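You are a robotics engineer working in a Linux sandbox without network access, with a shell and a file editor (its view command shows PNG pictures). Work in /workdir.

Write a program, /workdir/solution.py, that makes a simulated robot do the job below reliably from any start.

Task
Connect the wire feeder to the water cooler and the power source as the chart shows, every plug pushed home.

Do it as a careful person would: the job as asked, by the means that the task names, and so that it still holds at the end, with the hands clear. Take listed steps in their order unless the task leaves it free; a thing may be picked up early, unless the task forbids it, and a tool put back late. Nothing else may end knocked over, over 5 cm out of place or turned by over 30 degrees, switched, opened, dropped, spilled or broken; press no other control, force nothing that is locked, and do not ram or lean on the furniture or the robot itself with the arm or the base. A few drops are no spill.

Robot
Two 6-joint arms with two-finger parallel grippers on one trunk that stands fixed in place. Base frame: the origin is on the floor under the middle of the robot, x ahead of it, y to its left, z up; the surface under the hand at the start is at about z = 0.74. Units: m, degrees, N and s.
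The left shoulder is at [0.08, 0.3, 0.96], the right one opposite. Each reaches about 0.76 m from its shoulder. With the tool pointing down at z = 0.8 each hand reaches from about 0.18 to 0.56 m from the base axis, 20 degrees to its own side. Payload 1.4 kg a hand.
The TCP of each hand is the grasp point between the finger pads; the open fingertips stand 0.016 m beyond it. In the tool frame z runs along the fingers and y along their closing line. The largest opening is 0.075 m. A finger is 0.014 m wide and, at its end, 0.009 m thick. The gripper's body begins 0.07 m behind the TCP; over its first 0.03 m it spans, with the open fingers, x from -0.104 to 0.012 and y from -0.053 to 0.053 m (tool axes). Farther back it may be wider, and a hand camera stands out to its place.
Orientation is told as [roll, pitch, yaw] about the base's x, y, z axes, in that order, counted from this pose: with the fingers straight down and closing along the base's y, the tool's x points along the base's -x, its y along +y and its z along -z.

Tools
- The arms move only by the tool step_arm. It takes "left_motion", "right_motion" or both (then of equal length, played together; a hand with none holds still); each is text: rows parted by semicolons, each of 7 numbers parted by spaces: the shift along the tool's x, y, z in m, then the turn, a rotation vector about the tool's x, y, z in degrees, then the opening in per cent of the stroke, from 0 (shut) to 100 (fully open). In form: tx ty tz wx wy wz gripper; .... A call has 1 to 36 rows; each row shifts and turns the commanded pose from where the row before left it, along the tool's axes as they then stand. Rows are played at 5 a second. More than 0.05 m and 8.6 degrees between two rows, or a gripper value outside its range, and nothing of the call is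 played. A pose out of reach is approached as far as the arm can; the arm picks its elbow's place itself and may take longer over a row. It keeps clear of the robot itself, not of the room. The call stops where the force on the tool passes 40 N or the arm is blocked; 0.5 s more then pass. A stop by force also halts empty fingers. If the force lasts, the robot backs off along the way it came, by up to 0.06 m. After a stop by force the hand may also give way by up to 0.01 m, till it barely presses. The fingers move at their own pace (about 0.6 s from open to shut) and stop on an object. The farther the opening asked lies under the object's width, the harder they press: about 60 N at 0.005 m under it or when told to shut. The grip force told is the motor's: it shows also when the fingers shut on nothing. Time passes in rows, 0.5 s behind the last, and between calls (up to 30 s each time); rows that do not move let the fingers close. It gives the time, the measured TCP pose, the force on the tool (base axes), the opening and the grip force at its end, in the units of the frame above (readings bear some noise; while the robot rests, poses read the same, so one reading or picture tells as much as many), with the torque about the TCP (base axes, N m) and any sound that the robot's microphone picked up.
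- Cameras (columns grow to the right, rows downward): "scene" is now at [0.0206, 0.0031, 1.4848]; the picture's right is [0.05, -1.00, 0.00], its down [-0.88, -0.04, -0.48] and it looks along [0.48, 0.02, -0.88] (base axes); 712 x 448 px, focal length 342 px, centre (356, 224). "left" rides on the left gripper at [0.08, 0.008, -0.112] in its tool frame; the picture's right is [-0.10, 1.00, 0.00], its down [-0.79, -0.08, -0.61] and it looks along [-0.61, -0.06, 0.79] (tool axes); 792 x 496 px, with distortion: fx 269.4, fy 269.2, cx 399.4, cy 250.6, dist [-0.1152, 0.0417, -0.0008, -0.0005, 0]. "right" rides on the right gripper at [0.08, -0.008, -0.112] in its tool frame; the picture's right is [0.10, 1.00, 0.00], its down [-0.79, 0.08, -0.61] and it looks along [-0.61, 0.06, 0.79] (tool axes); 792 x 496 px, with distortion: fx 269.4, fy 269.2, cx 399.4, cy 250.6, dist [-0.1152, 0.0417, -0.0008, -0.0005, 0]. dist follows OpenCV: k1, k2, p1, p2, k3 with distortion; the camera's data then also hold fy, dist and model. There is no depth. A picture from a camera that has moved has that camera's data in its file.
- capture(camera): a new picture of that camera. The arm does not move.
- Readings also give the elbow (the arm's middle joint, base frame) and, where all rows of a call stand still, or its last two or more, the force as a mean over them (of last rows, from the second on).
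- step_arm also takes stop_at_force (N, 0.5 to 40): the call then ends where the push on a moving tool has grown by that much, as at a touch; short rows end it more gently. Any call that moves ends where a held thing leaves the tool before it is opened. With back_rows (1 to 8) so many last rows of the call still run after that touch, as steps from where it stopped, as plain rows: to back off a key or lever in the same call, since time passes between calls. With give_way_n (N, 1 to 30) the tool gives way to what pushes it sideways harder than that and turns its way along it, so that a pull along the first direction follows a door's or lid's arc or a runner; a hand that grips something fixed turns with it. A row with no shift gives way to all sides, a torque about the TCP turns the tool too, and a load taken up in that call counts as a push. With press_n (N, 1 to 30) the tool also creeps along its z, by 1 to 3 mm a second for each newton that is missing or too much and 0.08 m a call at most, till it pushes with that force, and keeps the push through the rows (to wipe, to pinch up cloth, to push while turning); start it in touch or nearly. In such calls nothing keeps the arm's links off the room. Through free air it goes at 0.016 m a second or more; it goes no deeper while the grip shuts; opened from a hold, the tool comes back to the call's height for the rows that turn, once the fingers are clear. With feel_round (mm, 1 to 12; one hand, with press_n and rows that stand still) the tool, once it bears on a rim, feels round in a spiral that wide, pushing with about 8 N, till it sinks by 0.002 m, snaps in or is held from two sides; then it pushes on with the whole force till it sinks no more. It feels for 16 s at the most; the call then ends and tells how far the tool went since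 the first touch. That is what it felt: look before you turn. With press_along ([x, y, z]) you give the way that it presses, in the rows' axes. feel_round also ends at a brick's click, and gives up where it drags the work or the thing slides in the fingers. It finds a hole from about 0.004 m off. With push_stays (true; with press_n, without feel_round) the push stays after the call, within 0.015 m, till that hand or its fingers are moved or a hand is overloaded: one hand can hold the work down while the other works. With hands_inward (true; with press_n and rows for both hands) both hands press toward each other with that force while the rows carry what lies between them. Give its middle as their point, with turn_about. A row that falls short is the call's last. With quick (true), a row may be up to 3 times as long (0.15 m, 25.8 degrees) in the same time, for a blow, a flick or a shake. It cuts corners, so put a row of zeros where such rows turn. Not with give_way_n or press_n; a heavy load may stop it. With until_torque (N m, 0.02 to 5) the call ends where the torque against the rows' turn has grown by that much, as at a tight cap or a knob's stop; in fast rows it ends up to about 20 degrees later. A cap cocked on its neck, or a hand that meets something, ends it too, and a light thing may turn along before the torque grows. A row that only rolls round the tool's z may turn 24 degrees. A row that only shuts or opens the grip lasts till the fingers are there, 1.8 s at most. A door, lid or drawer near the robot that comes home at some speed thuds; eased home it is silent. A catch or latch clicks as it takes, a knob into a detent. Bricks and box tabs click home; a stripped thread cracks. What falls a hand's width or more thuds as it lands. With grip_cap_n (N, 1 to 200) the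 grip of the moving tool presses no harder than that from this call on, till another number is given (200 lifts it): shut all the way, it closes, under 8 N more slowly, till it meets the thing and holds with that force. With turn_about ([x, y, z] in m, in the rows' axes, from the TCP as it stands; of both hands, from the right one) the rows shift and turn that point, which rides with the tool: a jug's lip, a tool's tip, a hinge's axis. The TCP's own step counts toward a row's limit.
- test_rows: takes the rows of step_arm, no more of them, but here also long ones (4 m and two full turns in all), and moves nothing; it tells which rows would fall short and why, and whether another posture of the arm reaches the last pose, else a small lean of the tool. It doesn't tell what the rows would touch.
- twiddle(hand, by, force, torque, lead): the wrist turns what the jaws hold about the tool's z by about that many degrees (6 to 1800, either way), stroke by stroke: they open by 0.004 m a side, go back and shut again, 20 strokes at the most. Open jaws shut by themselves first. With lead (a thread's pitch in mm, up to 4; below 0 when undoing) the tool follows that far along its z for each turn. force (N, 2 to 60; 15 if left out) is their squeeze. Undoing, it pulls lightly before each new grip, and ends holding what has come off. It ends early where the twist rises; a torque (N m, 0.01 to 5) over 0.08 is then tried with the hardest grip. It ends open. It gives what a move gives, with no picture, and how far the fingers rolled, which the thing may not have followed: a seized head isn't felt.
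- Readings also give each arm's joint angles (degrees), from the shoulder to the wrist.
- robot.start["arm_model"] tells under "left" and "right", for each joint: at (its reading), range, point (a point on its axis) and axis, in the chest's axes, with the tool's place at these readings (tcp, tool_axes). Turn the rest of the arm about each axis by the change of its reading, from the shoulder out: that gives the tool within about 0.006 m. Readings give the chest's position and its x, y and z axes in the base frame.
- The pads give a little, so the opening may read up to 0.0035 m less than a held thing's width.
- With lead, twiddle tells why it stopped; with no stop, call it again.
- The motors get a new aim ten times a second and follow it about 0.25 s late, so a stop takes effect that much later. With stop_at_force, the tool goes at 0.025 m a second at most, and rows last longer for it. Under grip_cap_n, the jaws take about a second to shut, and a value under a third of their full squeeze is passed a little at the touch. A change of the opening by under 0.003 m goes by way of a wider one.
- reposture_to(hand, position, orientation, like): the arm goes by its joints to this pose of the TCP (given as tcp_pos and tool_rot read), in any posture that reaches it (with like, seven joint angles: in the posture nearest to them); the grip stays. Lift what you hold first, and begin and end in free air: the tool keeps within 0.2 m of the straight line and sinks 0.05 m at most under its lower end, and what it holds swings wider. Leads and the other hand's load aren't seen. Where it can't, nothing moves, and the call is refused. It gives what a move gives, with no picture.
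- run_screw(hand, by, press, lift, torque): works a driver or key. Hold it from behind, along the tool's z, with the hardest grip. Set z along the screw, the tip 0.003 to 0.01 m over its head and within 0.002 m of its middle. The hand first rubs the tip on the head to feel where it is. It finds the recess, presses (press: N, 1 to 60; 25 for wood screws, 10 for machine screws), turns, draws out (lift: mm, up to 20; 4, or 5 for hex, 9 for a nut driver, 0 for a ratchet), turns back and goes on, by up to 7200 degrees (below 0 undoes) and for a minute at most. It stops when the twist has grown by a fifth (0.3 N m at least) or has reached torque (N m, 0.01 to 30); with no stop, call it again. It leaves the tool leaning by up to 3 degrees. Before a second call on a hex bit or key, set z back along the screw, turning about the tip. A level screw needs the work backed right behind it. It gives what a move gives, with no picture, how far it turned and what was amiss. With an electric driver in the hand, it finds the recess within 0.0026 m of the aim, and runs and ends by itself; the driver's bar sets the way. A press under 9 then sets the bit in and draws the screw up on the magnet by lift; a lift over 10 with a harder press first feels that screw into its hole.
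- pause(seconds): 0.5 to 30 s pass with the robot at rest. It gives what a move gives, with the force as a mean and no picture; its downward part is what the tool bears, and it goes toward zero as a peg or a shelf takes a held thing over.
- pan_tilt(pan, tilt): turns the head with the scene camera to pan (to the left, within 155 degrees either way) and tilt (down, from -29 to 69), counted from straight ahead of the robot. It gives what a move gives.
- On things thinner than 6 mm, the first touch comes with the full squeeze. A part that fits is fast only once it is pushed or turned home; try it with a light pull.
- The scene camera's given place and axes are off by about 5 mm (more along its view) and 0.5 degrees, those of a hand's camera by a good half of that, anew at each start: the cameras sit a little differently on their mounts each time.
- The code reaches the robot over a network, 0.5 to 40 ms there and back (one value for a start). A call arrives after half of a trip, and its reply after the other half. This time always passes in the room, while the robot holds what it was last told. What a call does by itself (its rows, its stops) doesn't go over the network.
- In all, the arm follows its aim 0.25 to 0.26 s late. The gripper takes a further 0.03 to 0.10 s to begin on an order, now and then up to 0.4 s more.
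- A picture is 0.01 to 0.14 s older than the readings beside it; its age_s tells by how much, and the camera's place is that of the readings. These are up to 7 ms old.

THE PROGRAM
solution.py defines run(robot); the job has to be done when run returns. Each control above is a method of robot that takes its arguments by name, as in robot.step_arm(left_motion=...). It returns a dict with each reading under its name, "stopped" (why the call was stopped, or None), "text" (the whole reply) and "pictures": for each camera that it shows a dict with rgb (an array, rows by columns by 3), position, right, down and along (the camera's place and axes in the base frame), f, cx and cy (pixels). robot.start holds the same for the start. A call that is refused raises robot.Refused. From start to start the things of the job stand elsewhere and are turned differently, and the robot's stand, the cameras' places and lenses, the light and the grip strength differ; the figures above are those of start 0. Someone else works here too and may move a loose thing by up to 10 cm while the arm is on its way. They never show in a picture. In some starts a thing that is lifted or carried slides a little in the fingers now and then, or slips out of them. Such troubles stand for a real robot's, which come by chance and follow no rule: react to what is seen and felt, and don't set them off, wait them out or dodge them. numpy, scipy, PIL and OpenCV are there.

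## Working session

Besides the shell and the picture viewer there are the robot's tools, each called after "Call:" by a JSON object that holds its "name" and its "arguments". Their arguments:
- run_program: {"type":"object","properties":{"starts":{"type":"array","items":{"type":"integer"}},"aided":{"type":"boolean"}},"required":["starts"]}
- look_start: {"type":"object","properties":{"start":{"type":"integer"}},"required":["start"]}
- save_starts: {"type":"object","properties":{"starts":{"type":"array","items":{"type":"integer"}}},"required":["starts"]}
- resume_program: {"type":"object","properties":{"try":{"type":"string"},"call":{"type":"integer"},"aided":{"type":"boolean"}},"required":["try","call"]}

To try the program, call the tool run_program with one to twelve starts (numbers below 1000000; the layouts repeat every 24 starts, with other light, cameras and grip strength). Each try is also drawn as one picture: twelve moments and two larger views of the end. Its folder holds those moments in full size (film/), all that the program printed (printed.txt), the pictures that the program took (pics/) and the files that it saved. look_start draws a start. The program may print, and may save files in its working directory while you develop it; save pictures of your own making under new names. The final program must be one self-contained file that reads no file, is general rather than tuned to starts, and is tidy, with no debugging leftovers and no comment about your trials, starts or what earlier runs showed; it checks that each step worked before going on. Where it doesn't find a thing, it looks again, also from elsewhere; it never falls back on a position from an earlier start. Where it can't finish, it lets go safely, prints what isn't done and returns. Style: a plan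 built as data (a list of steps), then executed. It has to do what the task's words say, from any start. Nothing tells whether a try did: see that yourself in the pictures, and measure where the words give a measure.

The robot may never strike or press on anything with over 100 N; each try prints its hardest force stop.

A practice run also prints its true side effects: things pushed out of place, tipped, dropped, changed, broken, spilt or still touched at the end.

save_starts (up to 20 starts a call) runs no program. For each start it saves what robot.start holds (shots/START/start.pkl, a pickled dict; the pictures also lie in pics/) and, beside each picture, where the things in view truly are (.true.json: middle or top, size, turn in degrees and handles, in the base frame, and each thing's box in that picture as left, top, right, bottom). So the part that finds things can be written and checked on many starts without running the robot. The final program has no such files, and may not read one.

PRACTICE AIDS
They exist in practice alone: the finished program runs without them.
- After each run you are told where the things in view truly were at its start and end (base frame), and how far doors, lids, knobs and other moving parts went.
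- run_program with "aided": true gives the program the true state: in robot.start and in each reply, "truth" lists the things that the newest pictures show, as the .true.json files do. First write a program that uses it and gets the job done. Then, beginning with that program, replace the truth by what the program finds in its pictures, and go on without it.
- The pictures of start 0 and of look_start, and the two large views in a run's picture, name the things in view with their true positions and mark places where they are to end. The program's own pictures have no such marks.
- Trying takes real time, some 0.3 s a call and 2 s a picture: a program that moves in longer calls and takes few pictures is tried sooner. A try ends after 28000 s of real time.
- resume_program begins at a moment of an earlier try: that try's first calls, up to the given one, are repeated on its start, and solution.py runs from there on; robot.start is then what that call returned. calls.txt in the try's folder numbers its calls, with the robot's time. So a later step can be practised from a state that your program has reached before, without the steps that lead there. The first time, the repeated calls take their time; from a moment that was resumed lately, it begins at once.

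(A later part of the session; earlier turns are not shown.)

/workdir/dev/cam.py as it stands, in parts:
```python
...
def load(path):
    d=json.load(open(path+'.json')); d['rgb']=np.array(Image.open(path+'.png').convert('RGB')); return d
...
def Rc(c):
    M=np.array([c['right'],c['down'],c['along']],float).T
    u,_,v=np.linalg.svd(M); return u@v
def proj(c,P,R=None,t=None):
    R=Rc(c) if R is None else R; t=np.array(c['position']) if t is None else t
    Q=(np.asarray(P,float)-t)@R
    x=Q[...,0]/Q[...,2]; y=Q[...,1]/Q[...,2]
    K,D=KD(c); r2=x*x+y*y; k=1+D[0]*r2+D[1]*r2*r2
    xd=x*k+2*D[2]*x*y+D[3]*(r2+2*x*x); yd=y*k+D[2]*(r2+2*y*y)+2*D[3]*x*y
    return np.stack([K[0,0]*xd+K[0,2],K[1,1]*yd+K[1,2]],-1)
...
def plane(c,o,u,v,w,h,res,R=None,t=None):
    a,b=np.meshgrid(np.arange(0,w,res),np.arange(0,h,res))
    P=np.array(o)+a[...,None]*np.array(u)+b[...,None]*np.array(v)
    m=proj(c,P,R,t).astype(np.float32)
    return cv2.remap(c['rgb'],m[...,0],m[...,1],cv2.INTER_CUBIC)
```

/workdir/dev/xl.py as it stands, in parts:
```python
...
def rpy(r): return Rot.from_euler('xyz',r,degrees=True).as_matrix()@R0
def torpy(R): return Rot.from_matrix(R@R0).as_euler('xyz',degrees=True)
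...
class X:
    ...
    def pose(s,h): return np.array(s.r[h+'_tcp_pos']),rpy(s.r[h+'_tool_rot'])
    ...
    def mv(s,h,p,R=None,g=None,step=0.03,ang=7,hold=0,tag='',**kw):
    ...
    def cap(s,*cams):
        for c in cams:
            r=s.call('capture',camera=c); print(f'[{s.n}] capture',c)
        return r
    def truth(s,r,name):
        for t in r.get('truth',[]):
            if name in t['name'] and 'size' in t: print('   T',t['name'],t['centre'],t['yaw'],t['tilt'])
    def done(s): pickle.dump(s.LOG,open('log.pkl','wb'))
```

Call:
{"name": "run_program", "arguments": {"starts": [1], "aided": true}}

```text
start 1: the program ran to its end; ended at 29 s after 33 calls; force stops 0; side effects: hook cooler is still touched; picture: runs/005_start1/film.png
truly, at the start (base frame, m): blue hose middle [0.431, 0.104, 0.746]; blue plug middle [0.42, 0.352, 0.749], turned -179.0 degrees; blue plug middle [0.441, -0.144, 0.749], turned 178.0 degrees; red hose middle [0.346, 0.027, 0.746]; red plug middle [0.358, 0.274, 0.749], turned 175.0 degrees; red plug middle [0.334, -0.221, 0.749], turned 176.0 degrees; green hose middle [0.359, -0.133, 0.746]; green plug middle [0.366, 0.115, 0.749], turned 8.0 degrees; green plug middle [0.351, -0.382, 0.749], turned 178.0 degrees; grey lead middle [0.301, -0.054, 0.746]; grey plug middle [0.305, 0.197, 0.752], turned 180.0 degrees; grey plug middle [0.301, -0.305, 0.752], turned 0.0 degrees; black lead middle [0.235, 0.0, 0.748]; black plug middle [0.241, 0.26, 0.753], turned -2.0 degrees; black plug middle [0.229, -0.261, 0.753], turned 179.0 degrees; water cooler middle [0.61, 0.25, 0.861], turned -90.0 degrees
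truly, at the end (base frame, m): blue hose middle [0.431, 0.104, 0.746]; blue plug middle [0.42, 0.352, 0.749], turned -179.0 degrees; blue plug middle [0.441, -0.144, 0.749], turned 178.0 degrees; red hose middle [0.346, 0.027, 0.746]; red plug middle [0.358, 0.274, 0.749], turned 175.0 degrees; red plug middle [0.334, -0.221, 0.749], turned 176.0 degrees; green hose middle [0.359, -0.133, 0.746]; green plug middle [0.366, 0.115, 0.749], turned 8.0 degrees; green plug middle [0.351, -0.382, 0.749], turned 178.0 degrees; grey lead middle [0.301, -0.054, 0.746]; grey plug middle [0.305, 0.197, 0.752], turned 180.0 degrees; grey plug middle [0.301, -0.305, 0.752], turned 0.0 degrees; black lead middle [0.235, 0.0, 0.748]; black plug middle [0.241, 0.26, 0.753], turned -2.0 degrees; black plug middle [0.229, -0.261, 0.753], turned 179.0 degrees; water cooler middle [0.61, 0.25, 0.861], turned -90.0 degrees
F=[-4.7, 0.9, 2.8] T=[-0.01, 0.08, 0.03] open=0.0382 gf=0.1 q=[4.8, 29.2, 0.0, 109.8, 42.5, 130.8, 89.4] stop=stopped in row 7 (left hand): the arm was blocked (forearm on something outside); the commanded pose is now the measured one
     | the left forearm leant on something, up to 35 N
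     | hardest press of base, trunk or arm so far: 33 N
     | stops so far: 1
     | stopped in row 7 (left hand): the arm was blocked (forearm on something outside); the commanded pose is now the measured one
[26] capture left
[27] capture scene
[28]  t=25.0 left p=[0.4125, 0.3461, 0.8167] rot=[2.7, -40.7, 83.1] err=[-7.5  1.1 41.7] F=[-3.5, 0.7, 3.6] T=[-0.01, 0.07, -0.02] open=0.0382 gf=0.1 q=[4.7, 29.2, 0.0, 109.8, 42.7, 130.8, 89.4] stop=stopped in row 2 (left hand): the arm was blocked (forearm on something outside); the commanded pose is now the measured one
     | the left forearm leant on something, up to 40 N
     | hardest press of base, trunk or arm so far: 38 N
     | stops so far: 2
     | stopped in row 2 (left hand): the arm was blocked (forearm on something outside); the commanded pose is now the measured one
[29] capture left
[30]  t=26.1 left p=[0.4127, 0.3463, 0.8166] rot=[2.7, -40.7, 83.1] err=[ 0.2  0.2 -0.1] F=[-4.5, 1.1, 2.7] T=[0.0, 0.11, 0.01] open=0.0382 gf=0.0 q=[4.7, 29.2, 0.0, 109.8, 42.7, 130.8, 89.4] stop=None
     | the left forearm leant on something, up to 12 N
     | hardest press of base, trunk or arm so far: 38 N
     | stops so far: 2
[31]  t=27.2 left p=[0.4127, 0.3463, 0.8166] rot=[2.7, -40.7, 83.1] err=[ 0.2  0.2 -0.1] F=[-5.0, 1.7, 2.9] T=[0.02, 0.1, -0.03] open=0.0382 gf=0.0 q=[4.7, 29.2, 0.0, 109.7, 42.7, 130.8, 89.4] stop=None
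     | the left forearm leant on something, up to 12 N
     | hardest press of base, trunk or arm so far: 38 N
     | stops so far: 2
[32]  t=28.6 left p=[0.413, 0.3467, 0.8167] rot=[2.4, -40.8, 83.3] err=[-7.   1.7 71.7] F=[-2.7, 0.5, 2.4] T=[-0.01, 0.03, -0.01] open=0.0382 gf=0.1 q=[4.7, 29.1, 0.0, 109.9, 42.5, 130.8, 89.5] stop=stopped in row 4 (left hand): the force on the tool changed by as much as was asked; the commanded pose now lies on the row's line, as far along as the tool got
     | the left forearm leant on something, up to 32 N
     | hardest press of base, trunk or arm so far: 38 N
     | stops so far: 2
     | stopped in row 4 (left hand): the force on the tool changed by as much as was asked; the commanded pose now lies on the row's line, as far along as the tool got
[33] capture left
```

```bash
cd /workdir && cut -c1-330 runs/005_start1/printed.txt | grep -v capture | head -40; ls runs/005_start1/pics | grep png
```

```text
[1]  t=2.0 left p=[0.4001, 0.2495, 0.8603] rot=[-0.2, -44.9, -0.2] err=[ 0.1 -0.5  0.3] F=[0.9, 0.4, 1.5] T=[0.03, 0.03, -0.01] open=0.0751 gf=0.1 q=[11.1, -1.4, 0.0, 145.1, -8.1, 97.5, 7.8] stop=None
[3]  t=3.1 left p=[0.4593, 0.2487, 0.7995] rot=[-0.2, -49.8, 0.4] err=[-0.7 -1.3 -0.5] F=[-1.3, -0.5, 2.0] T=[0.02, 0.1, 0.02] open=0.0751 gf=0.1 q=[9.7, 22.0, 0.0, 140.8, -32.2, 97.5, 6.5] stop=None
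[5]  t=4.9 left p=[0.4192, 0.0993, 0.8616] rot=[0.1, -35.2, -0.4] err=[-0.8 -0.7  1.6] F=[-1.9, 1.8, -0.4] T=[-0.02, -0.03, -0.03] open=0.0751 gf=0.0 q=[33.9, 18.3, 0.0, 114.8, 16.4, 108.6, 28.4] stop=None
[7]  t=6.0 left p=[0.4593, 0.0498, 0.8208] rot=[-0.4, -49.9, 0.1] err=[-0.7 -0.2  0.8] F=[-2.3, 1.7, 0.8] T=[-0.03, 0.04, -0.04] open=0.0751 gf=0.0 q=[39.7, 30.7, 0.0, 115.7, -8.9, 119.0, 28.2] stop=None
[9]  t=7.5 left p=[0.4392, -0.0004, 0.8996] rot=[-0.1, -59.9, 0.0] err=[-0.8 -0.4 -0.4] F=[0.0, -0.2, 0.5] T=[0.04, 0.05, -0.09] open=0.0751 gf=0.1 q=[49.4, 23.5, 0.0, 111.8, -3.7, 131.0, 30.3] stop=None
[11]  t=10.3 left p=[0.3611, 0.3004, 0.8708] rot=[0.1, -30.1, 0.1] err=[1.1 0.4 0.8] F=[-1.0, -0.2, -0.8] T=[0.0, -0.03, -0.03] open=0.0751 gf=0.1 q=[0.0, -4.7, 0.0, 137.5, 17.2, 90.1, 0.0] stop=None
[12]  t=12.8 right p=[0.42, -0.0594, 0.8296] rot=[-0.2, -49.7, 0.1] err=[ 0.   0.6 -0.4] F=[-2.6, -1.6, 0.7] T=[-0.01, 0.03, 0.04] open=0.075 gf=0.0 q=[42.7, 23.6, 0.0, 124.1, -8.5, 121.2, 30.8] stop=None
[14]  t=13.9 right p=[0.4379, -0.0784, 0.8997] rot=[0.4, -59.8, 0.0] err=[-2.1  1.6 -0.3] F=[2.5, 1.5, -1.2] T=[0.05, -0.02, 0.06] open=0.075 gf=0.0 q=[40.7, 12.6, 0.0, 128.0, -13.2, 124.0, 23.3] stop=None
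[16]  t=15.9 right p=[0.4209, -0.2815, 0.8996] rot=[0.0, -64.8, -0.2] err=[ 0.9 -1.5 -0.4] F=[1.8, -0.2, -0.3] T=[-0.01, 0.06, -0.06] open=0.075 gf=0.0 q=[4.7, -7.4, 0.0, 156.6, -34.0, 94.3, 2.1] stop=None
[18]  t=17.2 right p=[0.419, -0.2406, 0.82] rot=[0.2, -50.0, 0.1] err=[-1.  -0.6  0. ] F=[-0.4, -1.3, -1.0] T=[0.02, -0.06, 0.08] open=0.075 gf=0.1 q=[12.8, 11.1, 0.0, 149.0, -29.5, 99.5, 8.2] stop=None
[20]  t=18.6 right p=[0.4212, -0.3311, 0.8211] rot=[0.2, -50.0, -0.4] err=[ 1.2 -1.1  1.1] F=[-0.5, 0.7, 0.6] T=[-0.02, -0.07, -0.01] open=0.075 gf=0.0 q=[-6.7, 10.5, 0.0, 149.8, -30.1, 85.0, -4.0] stop=None
[22]  t=19.9 right p=[0.332, -0.2794, 0.8417] rot=[0.0, -40.3, 0.3] err=[2.  0.6 1.7] F=[2.6, -0.8, -0.9] T=[0.04, -0.08, 0.04] open=0.075 gf=0.0 q=[5.8, -13.3, 0.0, 157.5, -4.3, 93.6, 4.3] stop=None
[24]  t=22.0 left p=[0.4001, 0.3303, 0.8384] rot=[0.0, -19.9, 49.8] err=[ 0.1  0.3 -1.6] F=[-3.4, 0.7, 0.5] T=[-0.04, -0.05, -0.01] open=0.0382 gf=0.0 q=[-3.2, 17.0, 0.0, 118.0, 31.0, 104.4, 44.8] stop=None
[25]  t=24.0 left p=[0.4129, 0.3459, 0.8165] rot=[2.5, -40.7, 83.1] err=[-7.1  0.9 16.5] F=[-4.7, 0.9, 2.8] T=[-0.01, 0.08, 0.03] open=0.0382 gf=0.1 q=[4.8, 29.2, 0.0, 109.8, 42.5, 130.8, 89.4] stop=stopped in row 7 (left hand): the arm was blocked (forearm on something outside); the commanded pose is now the measured one
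     | the left forearm leant on something, up to 35 N
     | hardest press of base, trunk or arm so far: 33 N
     | stops so far: 1
     | stopped in row 7 (left hand): the arm was blocked (forearm on something outside); the commanded pose is now the measured one
[28]  t=25.0 left p=[0.4125, 0.3461, 0.8167] rot=[2.7, -40.7, 83.1] err=[-7.5  1.1 41.7] F=[-3.5, 0.7, 3.6] T=[-0.01, 0.07, -0.02] open=0.0382 gf=0.1 q=[4.7, 29.2, 0.0, 109.8, 42.7, 130.8, 89.4] stop=stopped in row 2 (left hand): the arm was blocked (forearm on something outside); the commanded pose is now the measured one
     | the left forearm leant on something, up to 40 N
     | hardest press of base, trunk or arm so far: 38 N
     | stops so far: 2
     | stopped in row 2 (left hand): the arm was blocked (forearm on something outside); the commanded pose is now the measured one
[30]  t=26.1 left p=[0.4127, 0.3463, 0.8166] rot=[2.7, -40.7, 83.1] err=[ 0.2  0.2 -0.1] F=[-4.5, 1.1, 2.7] T=[0.0, 0.11, 0.01] open=0.0382 gf=0.0 q=[4.7, 29.2, 0.0, 109.8, 42.7, 130.8, 89.4] stop=None
     | the left forearm leant on something, up to 12 N
     | hardest press of base, trunk or arm so far: 38 N
     | stops so far: 2
[31]  t=27.2 left p=[0.4127, 0.3463, 0.8166] rot=[2.7, -40.7, 83.1] err=[ 0.2  0.2 -0.1] F=[-5.0, 1.7, 2.9] T=[0.02, 0.1, -0.03] open=0.0382 gf=0.0 q=[4.7, 29.2, 0.0, 109.7, 42.7, 130.8, 89.4] stop=None
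     | the left forearm leant on something, up to 12 N
     | hardest press of base, trunk or arm so far: 38 N
     | stops so far: 2
[32]  t=28.6 left p=[0.413, 0.3467, 0.8167] rot=[2.4, -40.8, 83.3] err=[-7.   1.7 71.7] F=[-2.7, 0.5, 2.4] T=[-0.01, 0.03, -0.01] open=0.0382 gf=0.1 q=[4.7, 29.1, 0.0, 109.9, 42.5, 130.8, 89.5] stop=stopped in row 4 (left hand): the force on the tool changed by as much as was asked; the commanded pose now lies on the row's line,
     | the left forearm leant on something, up to 32 N
     | hardest press of base, trunk or arm so far: 38 N
     | stops so far: 2
     | stopped in row 4 (left hand): the force on the tool changed by as much as was asked; the commanded pose now lies on the row's line, as far along as the tool got
000_left.png
000_right.png
000_scene.png
002_left.png
004_left.png
006_left.png
009_left.png
011_left.png
015_right.png
017_right.png
019_right.png
021_right.png
024_right.png
026_right.png
030_left.png
031_scene.png
033_left.png
037_left.png
```

View /workdir/runs/005_start1/film.png

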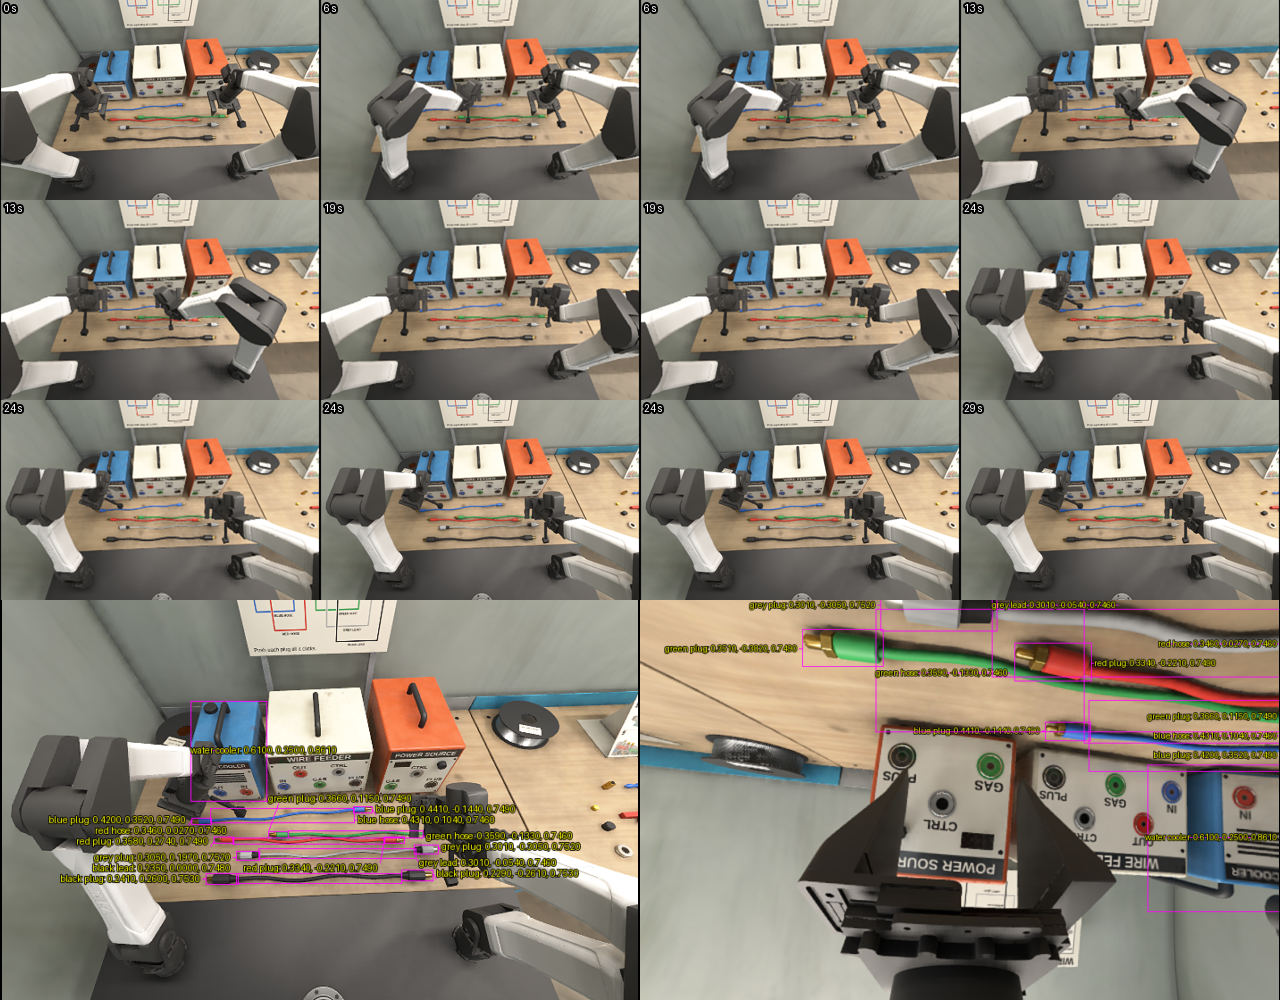

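```bash
cd /workdir && cat > dev/grid.py <<'EOF'
import sys,glob,os
from PIL import Image, ImageDraw
# usage: grid.py run out cols scale names...
run=sys.argv[1]; out=sys.argv[2]; cols=int(sys.argv[3]); sc=float(sys.argv[4]); names=sys.argv[5:]
d=glob.glob(f'/workdir/runs/{run}*')[0]+'/pics/'
crop=os.environ.get('CROP')
ims=[]
for n in names:
    f=sorted(glob.glob(d+f'{n}*.png'))[0]
    im=Image.open(f).convert('RGB')
    if 'scene' not in f: im=im.rotate(180)
    if crop: im=im.crop(tuple(int(v) for v in crop.split(',')))
    im=im.resize((int(im.width*sc),int(im.height*sc)),Image.BICUBIC)
    ImageDraw.Draw(im).text((3,3),os.path.basename(f),fill=(255,255,0))
    ims.append(im)
W=max(i.width for i in ims);H=max(i.height for i in ims)
g=Image.new('RGB',(W*cols,H*((len(ims)+cols-1)//cols)))
for i,im in enumerate(ims): g.paste(im,(W*(i%cols),H*(i//cols)))
g.save('/workdir/dev/'+out)
EOF
python3 dev/grid.py 005 g.png 2 1 004 009 011 015 019 021
```

```text
(no output)
```

View /workdir/dev/g.png

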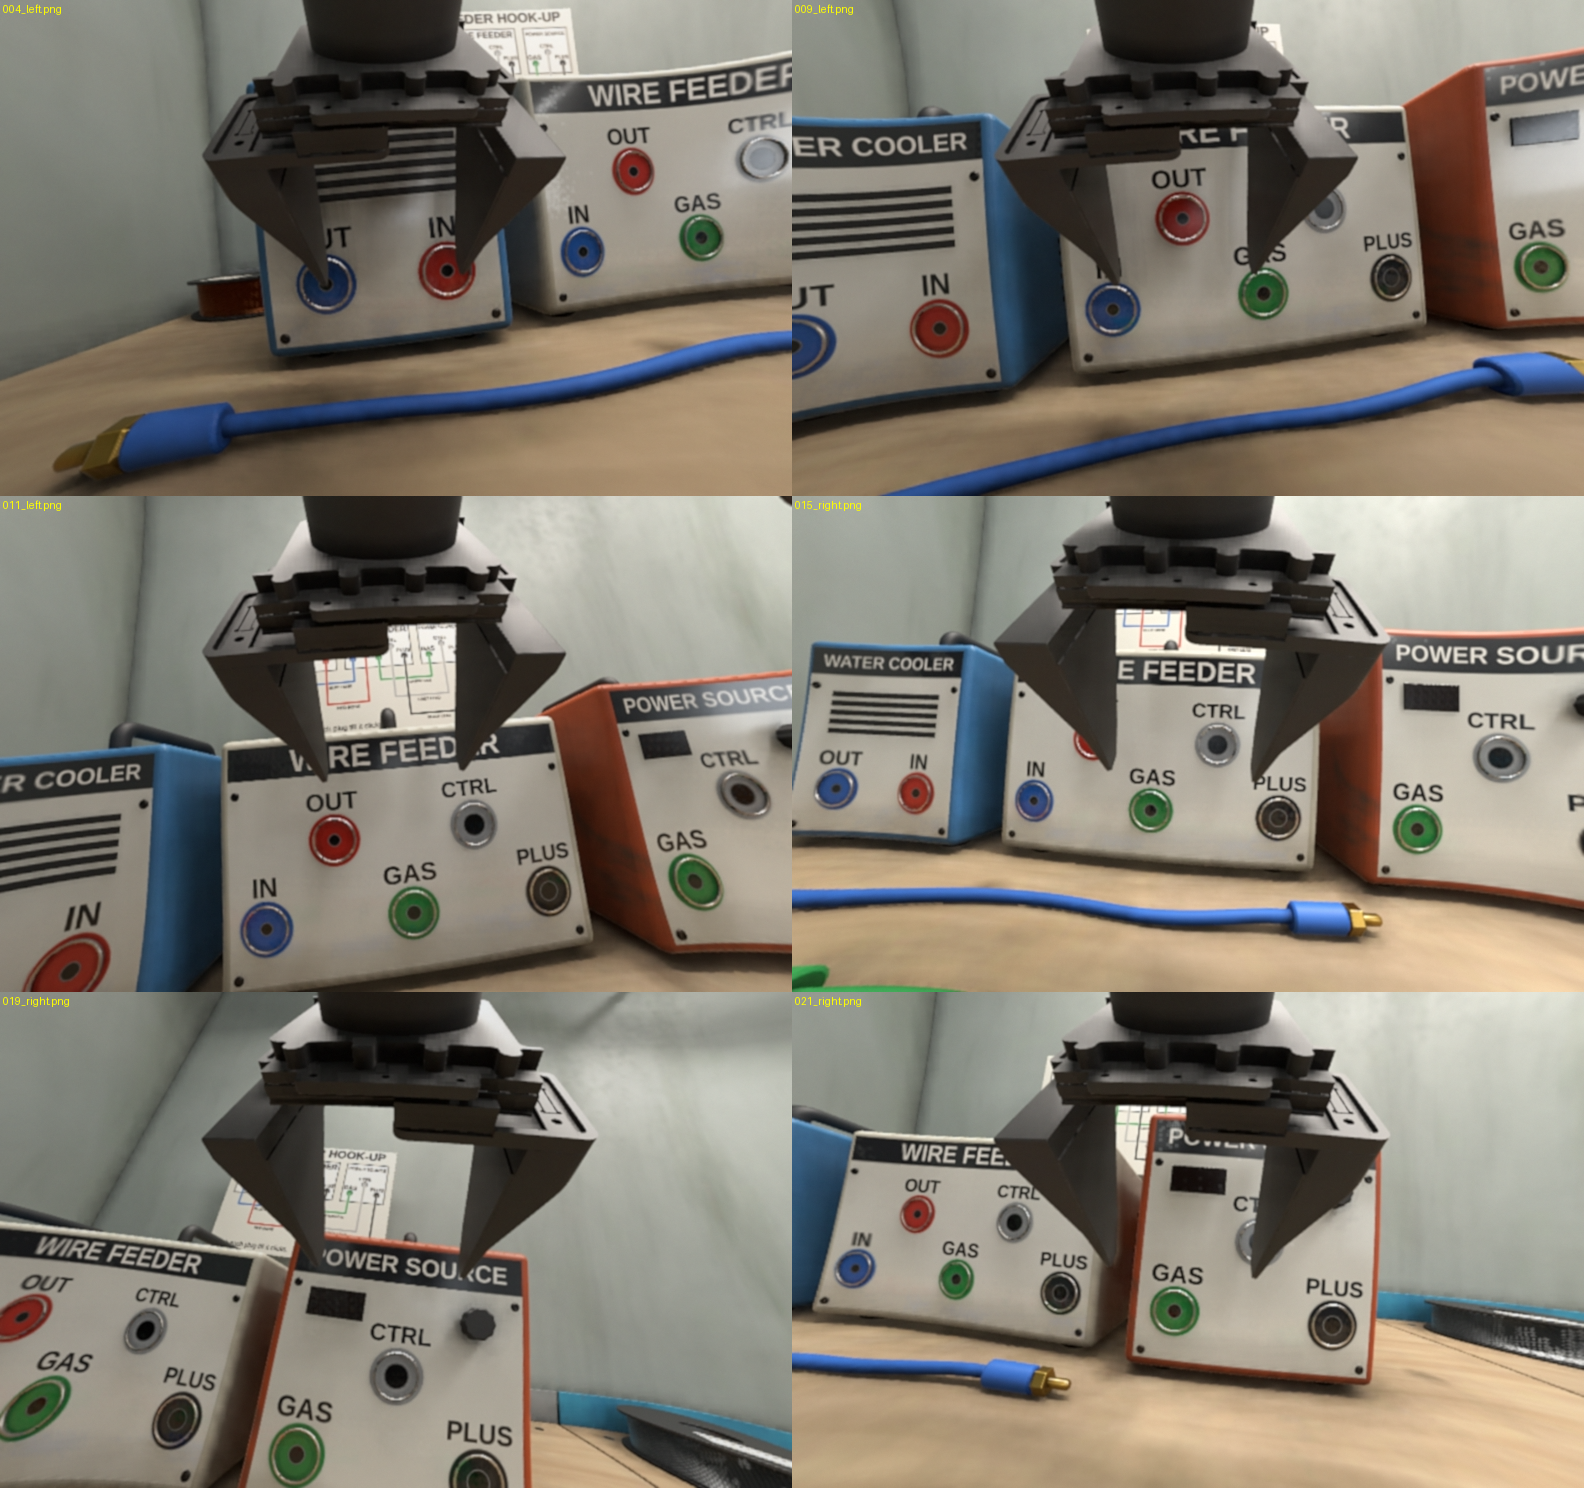

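```bash
cd /workdir/dev && cat > ba0.py <<'EOF'
from cam import *
from scipy.optimize import least_squares
from scipy.spatial.transform import Rotation as Rot
import pickle
obs={
'011_left':dict(f=dict(b=(267,433),r=(334,344),g=(413,417),c=(474,328),p=(548,394),TL=(234,301),TR=(552,270),BL=(238,486),BR=(581,434))),
'015_right':dict(f=dict(b=(242,305),g=(359,314),c=(425,248),p=(486,322),BL=(219,338),BR=(507,361)),w=dict(b=(44,292),r=(123,297),TL=(24,188),TR=(162,194),BR=(149,335)),p=dict(g=(625,332),c=(709,261),TL=(598,184),BL=(597,373))),
'021_right':dict(f=dict(b=(63,276),r=(125,222),g=(164,287),c=(222,229),p=(268,301),TL=(62,179),BL=(33,309),BR=(286,341)),p=dict(g=(382,319),p=(540,333),TL=(366,170),TR=(576,188),BL=(349,357),BR=(567,378))),
'019_right':dict(p=dict(g=(296,462),c=(396,384),TL=(298,289),TR=(515,315)),f=dict(c=(146,338),p=(176,428),TR=(236,306),BR=(185,484))),
'004_left':dict(w=dict(b=(326,284),r=(447,270),BL=(285,339),BR=(496,313)),f=dict(b=(583,251),r=(633,171),g=(702,237),BL=(563,297),TL=(544,128))),
'009_left':dict(f=dict(b=(321,309),r=(390,218),g=(471,293),p=(599,276),BL=(296,357),BR=(624,315),TR=(609,157)),w=dict(r=(147,328),TR=(182,176),BR=(199,373)),p=dict(g=(748,267),TL=(703,117),BL=(726,313))),
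}
cams={n:load('../runs/005_start1/pics/'+n) for n in obs}
init=dict(f=dict(b=(-.112,.05),r=(-.056,.11),g=(0,.05),c=(.056,.11),p=(.112,.05),TL=(-.133,.15),TR=(.133,.15),BL=(-.133,.018),BR=(.133,.018)),
 w=dict(b=(-.04,.05),r=(.04,.05),TL=(-.07,.15),TR=(.07,.15),BL=(-.07,.018),BR=(.07,.018)),
 p=dict(g=(-.06,.05),c=(0,.11),p=(.06,.05),TL=(-.08,.17),TR=(.08,.17),BL=(-.08,.018),BR=(.08,.018)))
keys=[(m,k) for m in init for k in init[m]]
names=list(obs)
def unpack(x):
    pts={k:x[2*i:2*i+2] for i,k in enumerate(keys)}; x=x[2*len(keys):]
    box=dict(f=np.array([0.506,-0.011+0.002,np.radians(1)*0]),w=x[:3],p=x[3:6]); x=x[6:]
    cp={n:(Rot.from_rotvec(x[6*i:6*i+3]).as_matrix()@Rc(cams[n]),np.array(cams[n]['position'])+x[6*i+3:6*i+6]) for i,n in enumerate(names)}
    return pts,box,cp
def P(b,uv): return np.array([b[0]+uv[0]*np.sin(b[2]),b[1]-uv[0]*np.cos(b[2]),0.74+uv[1]])
def res(x):
    pts,box,cp=unpack(x); r=[]
    for n in names:
        for m in obs[n]:
            for k,uv in obs[n][m].items():
                r+=list(proj(cams[n],P(box[m],pts[m,k]),*cp[n])-(791-uv[0],495-uv[1]))
    r+=[1e4*(pts['f','b'][0]+.112),1e4*(pts['f','p'][0]-.112),1e4*(pts['f','b'][1]-.05),1e4*(pts['f','p'][1]-.05)]
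    for m in 'wp': r+=[1e4*(pts[m,'BL'][0]+pts[m,'BR'][0])]
    return np.array(r)
x0=np.r_[np.concatenate([init[m][k] for m,k in keys]),0.49,0.25,0,0.47,-0.28,0,np.zeros(6*len(names))]
s=least_squares(res,x0,loss='soft_l1'); print(np.std(s.fun))
pts,box,cp=unpack(s.x)
for k in keys: print(k,np.round(pts[k]*1000,1))
print(box)
for i,n in enumerate(names):
    v=s.x[2*len(keys)+6+6*i:][:6]; print(n,np.round(np.degrees(v[:3]),1),np.round(v[3:]*1000,1))
ims=[]
for n,m in [('011_left','f'),('021_right','p'),('004_left','w'),('015_right','f'),('019_right','p'),('015_right','w')]:
    w={'f':0.32,'p':0.22,'w':0.2}[m]
    b=box[m]; im=plane(cams[n],P(b,(-w/2,0.23)),[np.sin(b[2]),-np.cos(b[2]),0],[0,0,-1],w-1e-6,0.24-1e-6,0.0005,*cp[n]); ims.append(im)
Image.fromarray(np.vstack([np.hstack(ims[:3]),np.hstack(ims[3:])])).save('g.png')
pickle.dump((pts,box,cp),open('ba0.pkl','wb'))
EOF
python3 ba0.py
```

```text
0.37327972871790827
('f', 'b') [-112.   50.]
('f', 'r') [-56.  111.4]
('f', 'g') [ 0.2 50.1]
('f', 'c') [ 56.5 111.5]
('f', 'p') [112.  50.]
('f', 'TL') [-133.3  151.2]
('f', 'TR') [133.9 150.4]
('f', 'BL') [-133.9   16.1]
('f', 'BR') [133.5  16.2]
('w', 'b') [-41.1  50.1]
('w', 'r') [41.1 50. ]
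('w', 'TL') [-74.1 152.4]
('w', 'TR') [ 73.1 151.2]
('w', 'BL') [-73.2  15.7]
('w', 'BR') [73.2 16.1]
('p', 'g') [-64.9  50.4]
('p', 'c') [ -1.1 110.8]
('p', 'p') [62.2 50.2]
('p', 'TL') [-88.7 170.7]
('p', 'TR') [ 86.3 170.4]
('p', 'BL') [-87.1  16.6]
('p', 'BR') [87.1 16.2]
{'f': array([ 0.506, -0.009,  0.   ]), 'w': array([ 0.49302703,  0.26135734, -0.01435446]), 'p': array([ 0.48588198, -0.29356083,  0.00469945])}
011_left [ 0.9 -2.7 -0.4] [-15.1   2.6  -1.7]
015_right [ 1.9 -5.7  0.8] [-13.9  14.   -0.4]
021_right [-0.7 -6.3  0.3] [-12.    2.3   5.1]
019_right [-1.6 -6.8 -0.4] [-13.9  -0.3   8.7]
004_left [ 1.8 -3.  -0.7] [-10.1  12.6  -1. ]
009_left [ 0.8 -3.1 -0.9] [-12.9   5.7  -3.2]
```

View /workdir/dev/g.png

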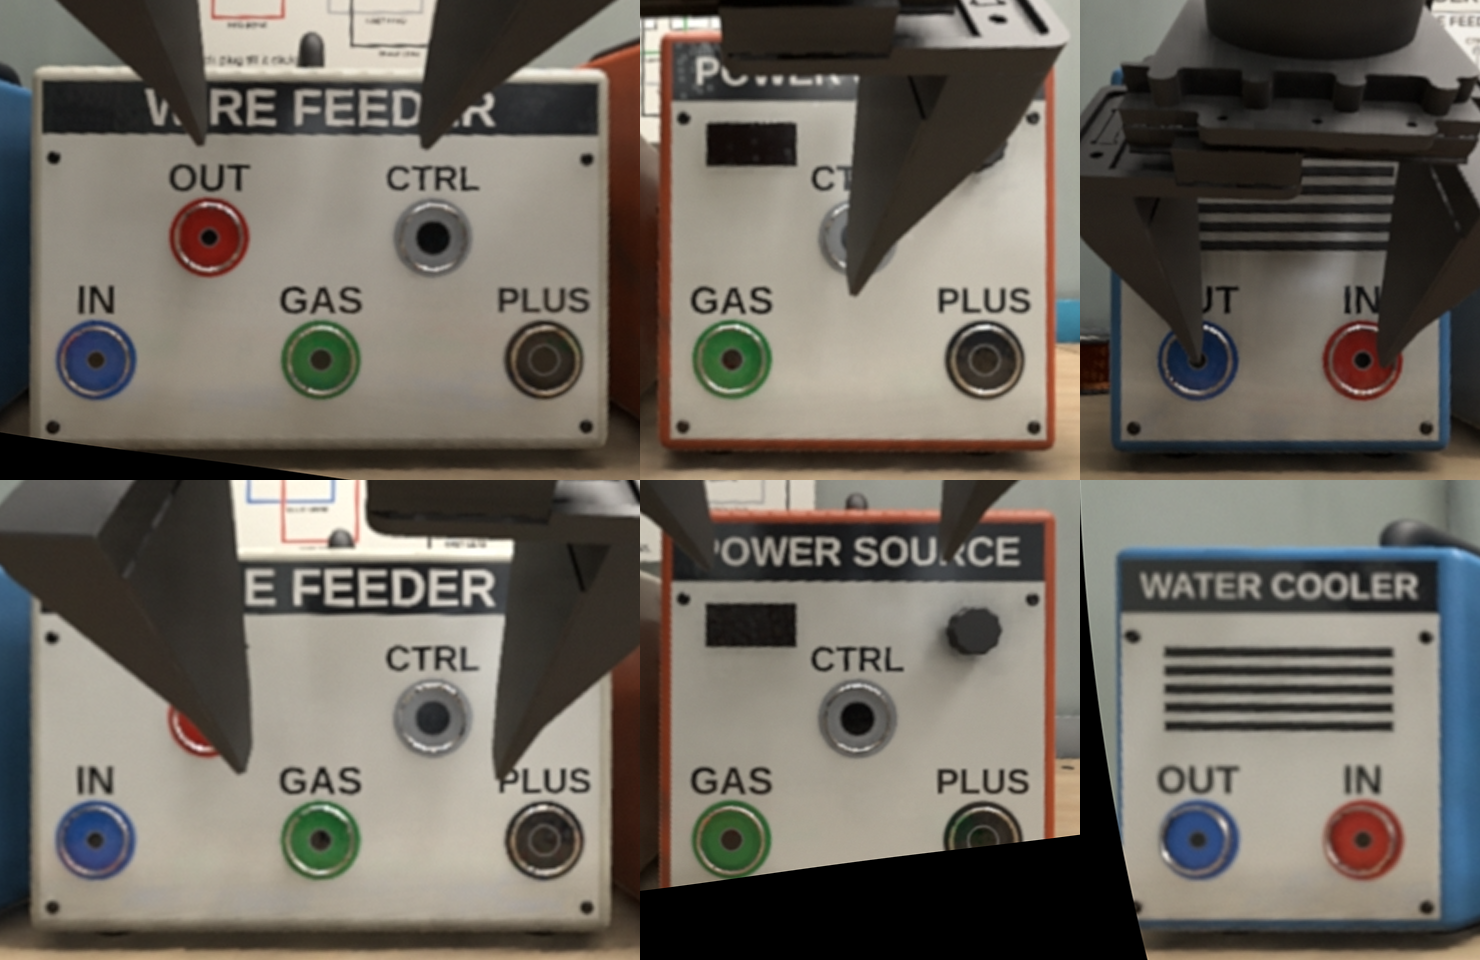

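```bash
cd /workdir/dev && cat > trk.py <<'EOF'
import numpy as np, cv2
from scipy.spatial.transform import Rotation as Rot
from cam import *
TABLE=0.74
V0=0.050
PANELS={
 'cooler':dict(sockets={'blue':(-40,0),'red':(40,0)},screws=[(-72,-33),(72,-33),(-72,99.5),(72,99.5)],
    dark=[(-78,78,111,137)]+[(-56,56,v-2.3,v+2.3) for v in (92.3,83.3,74.2,65,56)],face=(-78,78,-39,111)),
 'feeder':dict(sockets={'blue':(-110,0),'red':(-55,60),'green':(0,0),'grey':(55,60),'black':(110,0)},screws=[(-131,-33),(131,-33),(-131,99),(131,99)],
    dark=[(-136.5,136.5,110,136.5)],face=None),
 'power':dict(sockets={'green':(-62,0),'grey':(0,60),'black':(62,0)},screws=[(-86,-33),(86,-33),(-86,118),(86,118)],
    dark=[(-92,92,127.7,155),(-75.6,-31.4,95.3,116.4)],face=(-92,92,-39,127.7)),
}
def edges(m):
    d=PANELS[m]; E=[]; tag=[]
    def circ(u,v,r,n,t):
        for a in np.arange(n)*2*np.pi/n: E.append((u+r*np.cos(a),v+r*np.sin(a),np.cos(a),np.sin(a))); tag.append(t)
    def line(p,q,nrm,t,step=8):
        L=np.hypot(q[0]-p[0],q[1]-p[1]); n=int(L/step)
        for s in (np.arange(n)+.5)/max(n,1): E.append((p[0]+s*(q[0]-p[0]),p[1]+s*(q[1]-p[1]),*nrm)); tag.append(t)
    for c,(u,v) in d['sockets'].items(): circ(u,v,19.3,24,c)
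    for i,(u,v) in enumerate(d['screws']): circ(u,v,3.3,8,f's{i}')
    for i,(a,b,c,e) in enumerate(d['dark']):
        line((a,c),(b,c),(0,-1),f'd{i}b')
        if i:
            line((a,e),(b,e),(0,1),f'd{i}t'); line((a,c),(a,e),(-1,0),f'd{i}l',4); line((b,c),(b,e),(1,0),f'd{i}r',4)
    if d['face']:
        a,b,c,e=d['face']; line((a,c),(b,c),(0,1),'fb'); line((a,c),(a,e),(1,0),'fl'); line((b,c),(b,e),(-1,0),'fr')
    E=np.array(E); E[:,:2]*=1e-3
    return E,np.array(tag)
EDG={m:edges(m) for m in PANELS}
def world(b,uv):
    uv=np.asarray(uv,float)
    return np.stack([b[0]+uv[...,0]*np.sin(b[2]),b[1]-uv[...,0]*np.cos(b[2]),TABLE+V0+uv[...,1]],-1)
def lum(c,s=0.7):
    return cv2.GaussianBlur(np.log(c['rgb'].min(2).astype(np.float32)+25),(0,0),s)
def samp(I,uv):
    return cv2.remap(I,uv[...,0].astype(np.float32),uv[...,1].astype(np.float32),cv2.INTER_LINEAR,borderMode=cv2.BORDER_REPLICATE)
def pts(c,boxes,R,t):
    P=[];Q=[];own=[]
    for i,(m,b) in enumerate(boxes.items()):
        E=EDG[m][0]; P.append(world(b,E[:,:2])); Q.append(world(b,E[:,:2]+1e-3*np.c_[-E[:,3],E[:,2]])); own+= [i]*len(E)
    P=np.vstack(P);Q=np.vstack(Q)
    z=(P-t)@R; uv=proj(c,P,R,t); tg=proj(c,Q,R,t)-uv; tg/=np.linalg.norm(tg,axis=1)[:,None]
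    n=np.c_[-tg[:,1],tg[:,0]]
    H,W=c['rgb'].shape[:2]
    ok=(z[:,2]>0.03)&(np.hypot(z[:,0],z[:,1])<2.0*z[:,2])&(uv[:,0]>4)&(uv[:,0]<W-5)&(uv[:,1]>4)&(uv[:,1]<H-5)
    return uv,n,ok,np.array(own)
def coarse(c,boxes,R,t,rng=8):
    I=lum(c,2.0); gx=cv2.Sobel(I,cv2.CV_32F,1,0)/8; gy=cv2.Sobel(I,cv2.CV_32F,0,1)/8
    mag=np.hypot(gx,gy)+0.02; gx/=mag; gy/=mag
    H,W=I.shape; best=(-1e9,)
    uv,n,ok,_=pts(c,boxes,R,t); P=np.vstack([world(b,EDG[m][0][:,:2]) for m,b in boxes.items()])[ok]; n=n[ok]
    g=np.arange(-rng,rng+.1,0.75)
    rv=np.radians(np.array([(a,b,r) for a in g for b in g for r in (-4,-2,0,2,4)]))
    Rs=R@Rot.from_rotvec(rv).as_matrix()
    out=[]
    for dz in (-0.015,0,0.015):
        tt=t+R[:,2]*dz
        q=np.rint(proj(c,P[None,::2],Rs,tt)).astype(int)
        ins=(q[...,0]>=0)&(q[...,0]<W)&(q[...,1]>=0)&(q[...,1]<H)
        u=np.clip(q[...,0],0,W-1);v=np.clip(q[...,1],0,H-1)
        d=(gx[v,u]*n[::2,0]+gy[v,u]*n[::2,1])*ins
        s=(np.maximum(d,0)**2).sum(1)
        for k in np.argsort(-s)[:2]: out.append((s[k],Rs[k],tt))
    out.sort(key=lambda o:-o[0])
    return out[:4]
def refine(c,boxes,R,t,bsig=(0.004,0.004,0.02),csig=(0.1,0.03),spans=(8,6,4,3,2,2),dbg=False):
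    I=lum(c); names=list(boxes); B0=np.array([boxes[m] for m in names],float)
    x=np.zeros(6+B0.size); sig=np.r_[[csig[0]]*3,[csig[1]]*3,np.tile(bsig,len(names))]
    def st(x): return dict(zip(names,B0+x[6:].reshape(-1,3))),Rot.from_rotvec(x[:3]).as_matrix()@R,t+x[3:6]
    for span in spans:
        uv,n,ok,own=pts(c,*st(x))
        s=np.arange(-span-1,span+1.01,0.5)
        pr=samp(I,uv[:,None]+n[:,None]*s[None,:,None]); g=(pr[:,2:]-pr[:,:-2]); s1=s[1:-1]
        k=np.argmax(g[:,1:-1]*np.exp(-0.5*(s1[1:-1]/span)**2),1)+1; ii=np.arange(len(k))
        a,b,cc=g[ii,k-1],g[ii,k],g[ii,k+1]
        good=ok&(b>0.04)&(b>=a)&(b>=cc)
        off=s1[k]+0.25*(a-cc)/np.minimum(a-2*b+cc,-1e-6)
        tgt=uv+n*off[:,None]
        for it in range(3):
            f=lambda x:((pts(c,*st(x))[0]-tgt)*n).sum(1)[good]
            r=f(x); J=np.stack([(f(x+1e-5*e)-r)/1e-5 for e in np.eye(len(x))],1)
            w=1/(1+(r/(0.25*span))**2)**2/0.7**2
            x=x-np.linalg.solve(J.T@(J*w[:,None])+np.diag(sig**-2.),J.T@(w*r)+x/sig**2)
    r=np.full(len(uv),np.nan); r[good]=f(x)
    inl=np.abs(r)<0.8
    cov=np.linalg.inv(J.T@(J*w[:,None])+np.diag(sig**-2.))
    return dict(boxes=st(x)[0],R=st(x)[1],t=st(x)[2],n=inl.sum(),r=r,uv=uv,ok=ok,own=own,nrm=n,cov=cov)
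def locate(c,boxes,R=None,t=None,**kw):
    R=Rc(c) if R is None else R; t=np.array(c['position']) if t is None else t
    return max((refine(c,boxes,Ri,ti,**kw) for _,Ri,ti in coarse(c,boxes,R,t)),key=lambda o:o['n'])
def draw(c,o,sc=1):
    im=cv2.resize(c['rgb'],None,fx=sc,fy=sc,interpolation=cv2.INTER_CUBIC)
    for uv,r,ok in zip(o['uv'],o['r'],o['ok']):
        if ok: cv2.circle(im,tuple(np.rint((uv+.5)*sc-.5).astype(int)),1,(0,255,0) if abs(r)<0.8 else (255,0,255),-1)
    return im
EOF
cat > t1.py <<'EOF'
from trk import *
import glob,time,collections
boxes=dict(cooler=np.array([0.49,0.25,0]),feeder=np.array([0.506,-0.013,0.017]),power=np.array([0.49,-0.29,0.01]))
ims=[];acc=collections.defaultdict(list)
for f in sorted(glob.glob('../runs/00[45]_start1/pics/*[tf][t].png')):
    c=load(f[:-4]); t0=time.time(); o=locate(c,boxes)
    print(f[8:],o['n'],o['ok'].sum(),np.round(np.degrees(Rot.from_matrix(o['R']@Rc(c).T).as_rotvec()),1),np.round((o['t']-c['position'])*1e3,1),[np.round((b-boxes[m])*[1e3,1e3,57.3],1) for m,b in o['boxes'].items()],round(time.time()-t0,1))
    ims.append(draw(c,o)[::-1,::-1])
    if o['n']>150:
        tags=np.concatenate([[m+'.'+t for t in EDG[m][1]] for m in boxes]); E=np.vstack([EDG[m][0] for m in boxes])
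        P=np.vstack([world(o['boxes'][m],EDG[m][0][:,:2]) for m in boxes]); P2=np.vstack([world(o['boxes'][m],EDG[m][0][:,:2]+1e-3*EDG[m][0][:,2:]) for m in boxes])
        g=((proj(c,P2,o['R'],o['t'])-proj(c,P,o['R'],o['t']))*o['nrm']).sum(1)
        for tg,e,r,gg in zip(tags,E,o['r'],g):
            if abs(r)<1.5 and abs(gg)>0.7: acc[tg].append((e[2],e[3],-r/gg))
for k,v in sorted(acc.items()):
    v=np.array(v); A=np.c_[v[:,:2],np.ones(len(v))]
    if np.linalg.matrix_rank(A)==3: print(k,len(v),np.round(np.linalg.lstsq(A,v[:,2],rcond=None)[0],2),end=' | ')
    else: print(k,len(v),np.round(v[:,2].mean(),2),end=' | ')
Image.fromarray(np.vstack([np.hstack(ims[0:2]),np.hstack(ims[8:10])])).save('g.png')
EOF
python3 t1.py
```

```text
004_start1/pics/000_left.png 237 549 [ 1.5 -3.1 -1.9] [-3.9  0.2 -7.7] [array([-1.2, -1.9, -0.1]), array([1. , 0.1, 0.1]), array([ 0.1,  1.8, -0.4])] 2.0
004_start1/pics/005_left.png 350 548 [ 1.8 -3.  -0.8] [-5.6 -1.6 -2.5] [array([ 0.4, -1.6, -0.1]), array([ 0.3, -1.1,  0.1]), array([-0.6,  2.7,  0.4])] 2.0
004_start1/pics/007_left.png 277 456 [ 1.8 -2.8 -0.5] [-7.3 -1.  -0.7] [array([ 1.2, -0.6,  0.3]), array([-1.1,  0.6,  0.1]), array([0., 0., 0.])] 2.2
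004_start1/pics/010_left.png 247 582 [ 0.4 -2.8 -1.2] [-12.6  -1.8  -1.3] [array([-0.7,  0.5, -0.7]), array([-0.2, -0.7, -0.6]), array([0.9, 0.2, 0.7])] 2.3
005_start1/pics/000_left.png 237 549 [ 1.5 -3.1 -1.9] [-3.9  0.2 -7.7] [array([-1.2, -1.9, -0.1]), array([1. , 0.1, 0.1]), array([ 0.1,  1.8, -0.4])] 2.0
005_start1/pics/002_left.png 317 490 [ 1.8 -3.  -0.1] [-7.5  0.3 -1.5] [array([ 0.1, -0.1, -0.1]), array([0.1, 0.1, 0.1]), array([0., 0., 0.])] 2.0
005_start1/pics/004_left.png 243 438 [ 1.8 -2.9 -0.2] [-8.  -0.9 -1.1] [array([ 0.8, -0.4,  0.3]), array([-1. ,  0.4,  0.1]), array([0., 0., 0.])] 1.7
005_start1/pics/006_left.png 388 603 [ 1.  -3.3 -0.4] [-9.2 -3.8 -3.8] [array([-1.4,  1. ,  0. ]), array([0.8, 0.1, 0.2]), array([ 0.8, -1.1, -1.2])] 2.0
005_start1/pics/009_left.png 210 504 [ 0.7 -2.9 -0.9] [-12.4  -3.4  -2.5] [array([-0.4, -2.1, -0.8]), array([ 2.9, -3.3,  1.4]), array([-2.6,  5.5,  0.3])] 2.0
005_start1/pics/011_left.png 270 454 [ 0.7 -2.9 -0.1] [-10.7  -1.6  -4.3] [array([-0.8, -0.8,  0. ]), array([ 0.8,  0.9, -0.3]), array([ 0.2, -0.1, -0.2])] 2.0
005_start1/pics/030_left.png 108 142 [ 1.3 -2.4 -0.8] [-6.4 -6.7 -2.5] [array([ 0.1, -0.1,  0.2]), array([0., 0., 0.]), array([0., 0., 0.])] 1.6
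005_start1/pics/033_left.png 103 142 [ 1.3 -2.4 -0.8] [-6.1 -6.9 -2.6] [array([ 0.1, -0.1,  0.1]), array([0., 0., 0.]), array([0., 0., 0.])] 1.1
005_start1/pics/037_left.png 99 142 [ 1.5 -2.5 -0.9] [-6.6 -7.5 -3.5] [array([ 0.1, -0.1,  0.1]), array([0., 0., 0.]), array([0., 0., 0.])] 1.5
cooler.blue 145 [-0.14  0.25  0.07] | cooler.d0b 64 -0.36 | cooler.d1b 76 -0.0 | cooler.d1l 1 -0.28 | cooler.d1r 3 -0.98 | cooler.d1t 62 -0.31 | cooler.d2b 85 0.02 | cooler.d2l 1 -0.28 | cooler.d2r 1 -1.06 | cooler.d2t 73 -0.31 | cooler.d3b 92 -0.08 | cooler.d3l 1 -0.42 | cooler.d3r 1 -0.91 | cooler.d3t 80 -0.19 | cooler.d4b 93 -0.19 | cooler.d4r 2 -0.97 | cooler.d4t 98 -0.22 | cooler.d5b 98 -0.18 | cooler.d5r 1 -1.23 | cooler.d5t 92 -0.3 | cooler.fb 99 -0.31 | cooler.fl 75 0.14 | cooler.fr 84 0.13 | cooler.red 158 [0.06 0.19 0.2 ] | cooler.s0 24 [ 0.7   0.32 -0.71] | cooler.s1 25 [-0.51  0.06 -0.3 ] | cooler.s2 5 [ 0.51  0.27 -0.55] | cooler.s3 15 [-0.58  0.39 -0.33] | feeder.black 95 [-0.11 -0.26  0.05] | feeder.blue 161 [0.03 0.19 0.04] | feeder.d0b 160 -0.27 | feeder.green 132 [-0.02 -0.07  0.08] | feeder.grey 87 [-0.11 -0.04 -0.11] | feeder.red 149 [-0.01  0.   -0.1 ] | feeder.s0 40 [ 0.01  0.16 -0.57] | feeder.s1 20 [-0.06 -0.31 -0.42] | feeder.s2 16 [ 0.15  0.09 -0.25] | feeder.s3 24 [ 0.14 -0.67 -0.47] | power.d0b 24 0.16 | power.d1b 10 -0.14 | power.d1l 2 -1.34 | power.d1r 4 0.29 | power.d1t 9 -0.18 | power.fb 32 0.0 | power.fl 55 -0.13 | power.green 51 [ 0.25 -0.05  0.01] | power.grey 24 [-0.15 -0.12 -0.09] | power.s0 16 [ 0.42 -0.16 -0.17] | power.s2 9 [ 0.88  0.93 -0.77] | 
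```

```bash
cd /workdir && cat >> dev/xl.py <<'EOF'
import trk
BOX1=dict(cooler=np.array([0.49,0.25,0]),feeder=np.array([0.506,-0.013,0.017]),power=np.array([0.49,-0.29,0.01]))
def fix(x,h,boxes=BOX1):
    r=x.cap(h); c=r['pictures'][h]; o=trk.locate(c,boxes)
    dR=o['R']@trk.Rc(c).T; p,R=x.pose(h)
    pt=o['t']+dR@(p-np.array(c['position']))
    print('   fix',o['n'],'dR',np.round(np.degrees(Rot.from_matrix(dR).as_rotvec()),1),'true tcp',np.round(pt,4),np.round(torpy(dR@R),1),'dp',np.round((pt-p)*1e3,1))
    x.E=(dR,pt-p); x.last=r
    return pt,dR@R
def tmv(x,h,p,R,**kw):
    dR,dp=x.E; x.mv(h,np.array(p)-dp,dR.T@R,**kw)
EOF
cat > solution.py <<'EOF'
import sys; sys.path.insert(0,'/workdir/dev')
from xl import *
def run(robot):
    x=X(robot); h='left'
    x.mv(h,[0.36,0.27,0.85],rpy([0,-20,50]),g=50)
    x.mv(h,[0.358,0.27,0.81],rpy([0,-42,85]),g=45)
    fix(x,h)
    R=rpy([0,-45,85])
    tmv(x,h,[0.3575,0.262,0.775],R,hold=1); fix(x,h)
    tmv(x,h,[0.3575,0.262,0.760],R,hold=1); fix(x,h)
    for z in (0.757,0.754,0.751,0.748):
        tmv(x,h,[0.3575,0.262,z],R,hold=2)
    E=x.E; fix(x,h)
    x.mv(h,None,g=0,hold=4); fix(x,h); x.truth(x.last,'red')
    p,R=x.cmd[h]; x.mv(h,p+[0,0,0.06],step=0.015); fix(x,h); x.truth(x.last,'red'); x.cap('scene')
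    x.mv(h,[0.38,0.24,0.82],rpy([0,-42,40]))
    x.mv(h,[0.40,0.21,0.80],rpy([0,-42,0])); fix(x,h); x.truth(x.last,'red')
    tmv(x,h,[0.43,0.21,0.79],rpy([0,-45,0]),hold=1);  fix(x,h); x.truth(x.last,'red')
    x.mv('right',[0.36,-0.15,0.89],rpy([0,-20,35]))
    x.mv('right',[0.42,0.08,0.85],rpy([0,-35,70])); x.cap('right','scene')
    x.done()
EOF
```

```text
(no output)
```

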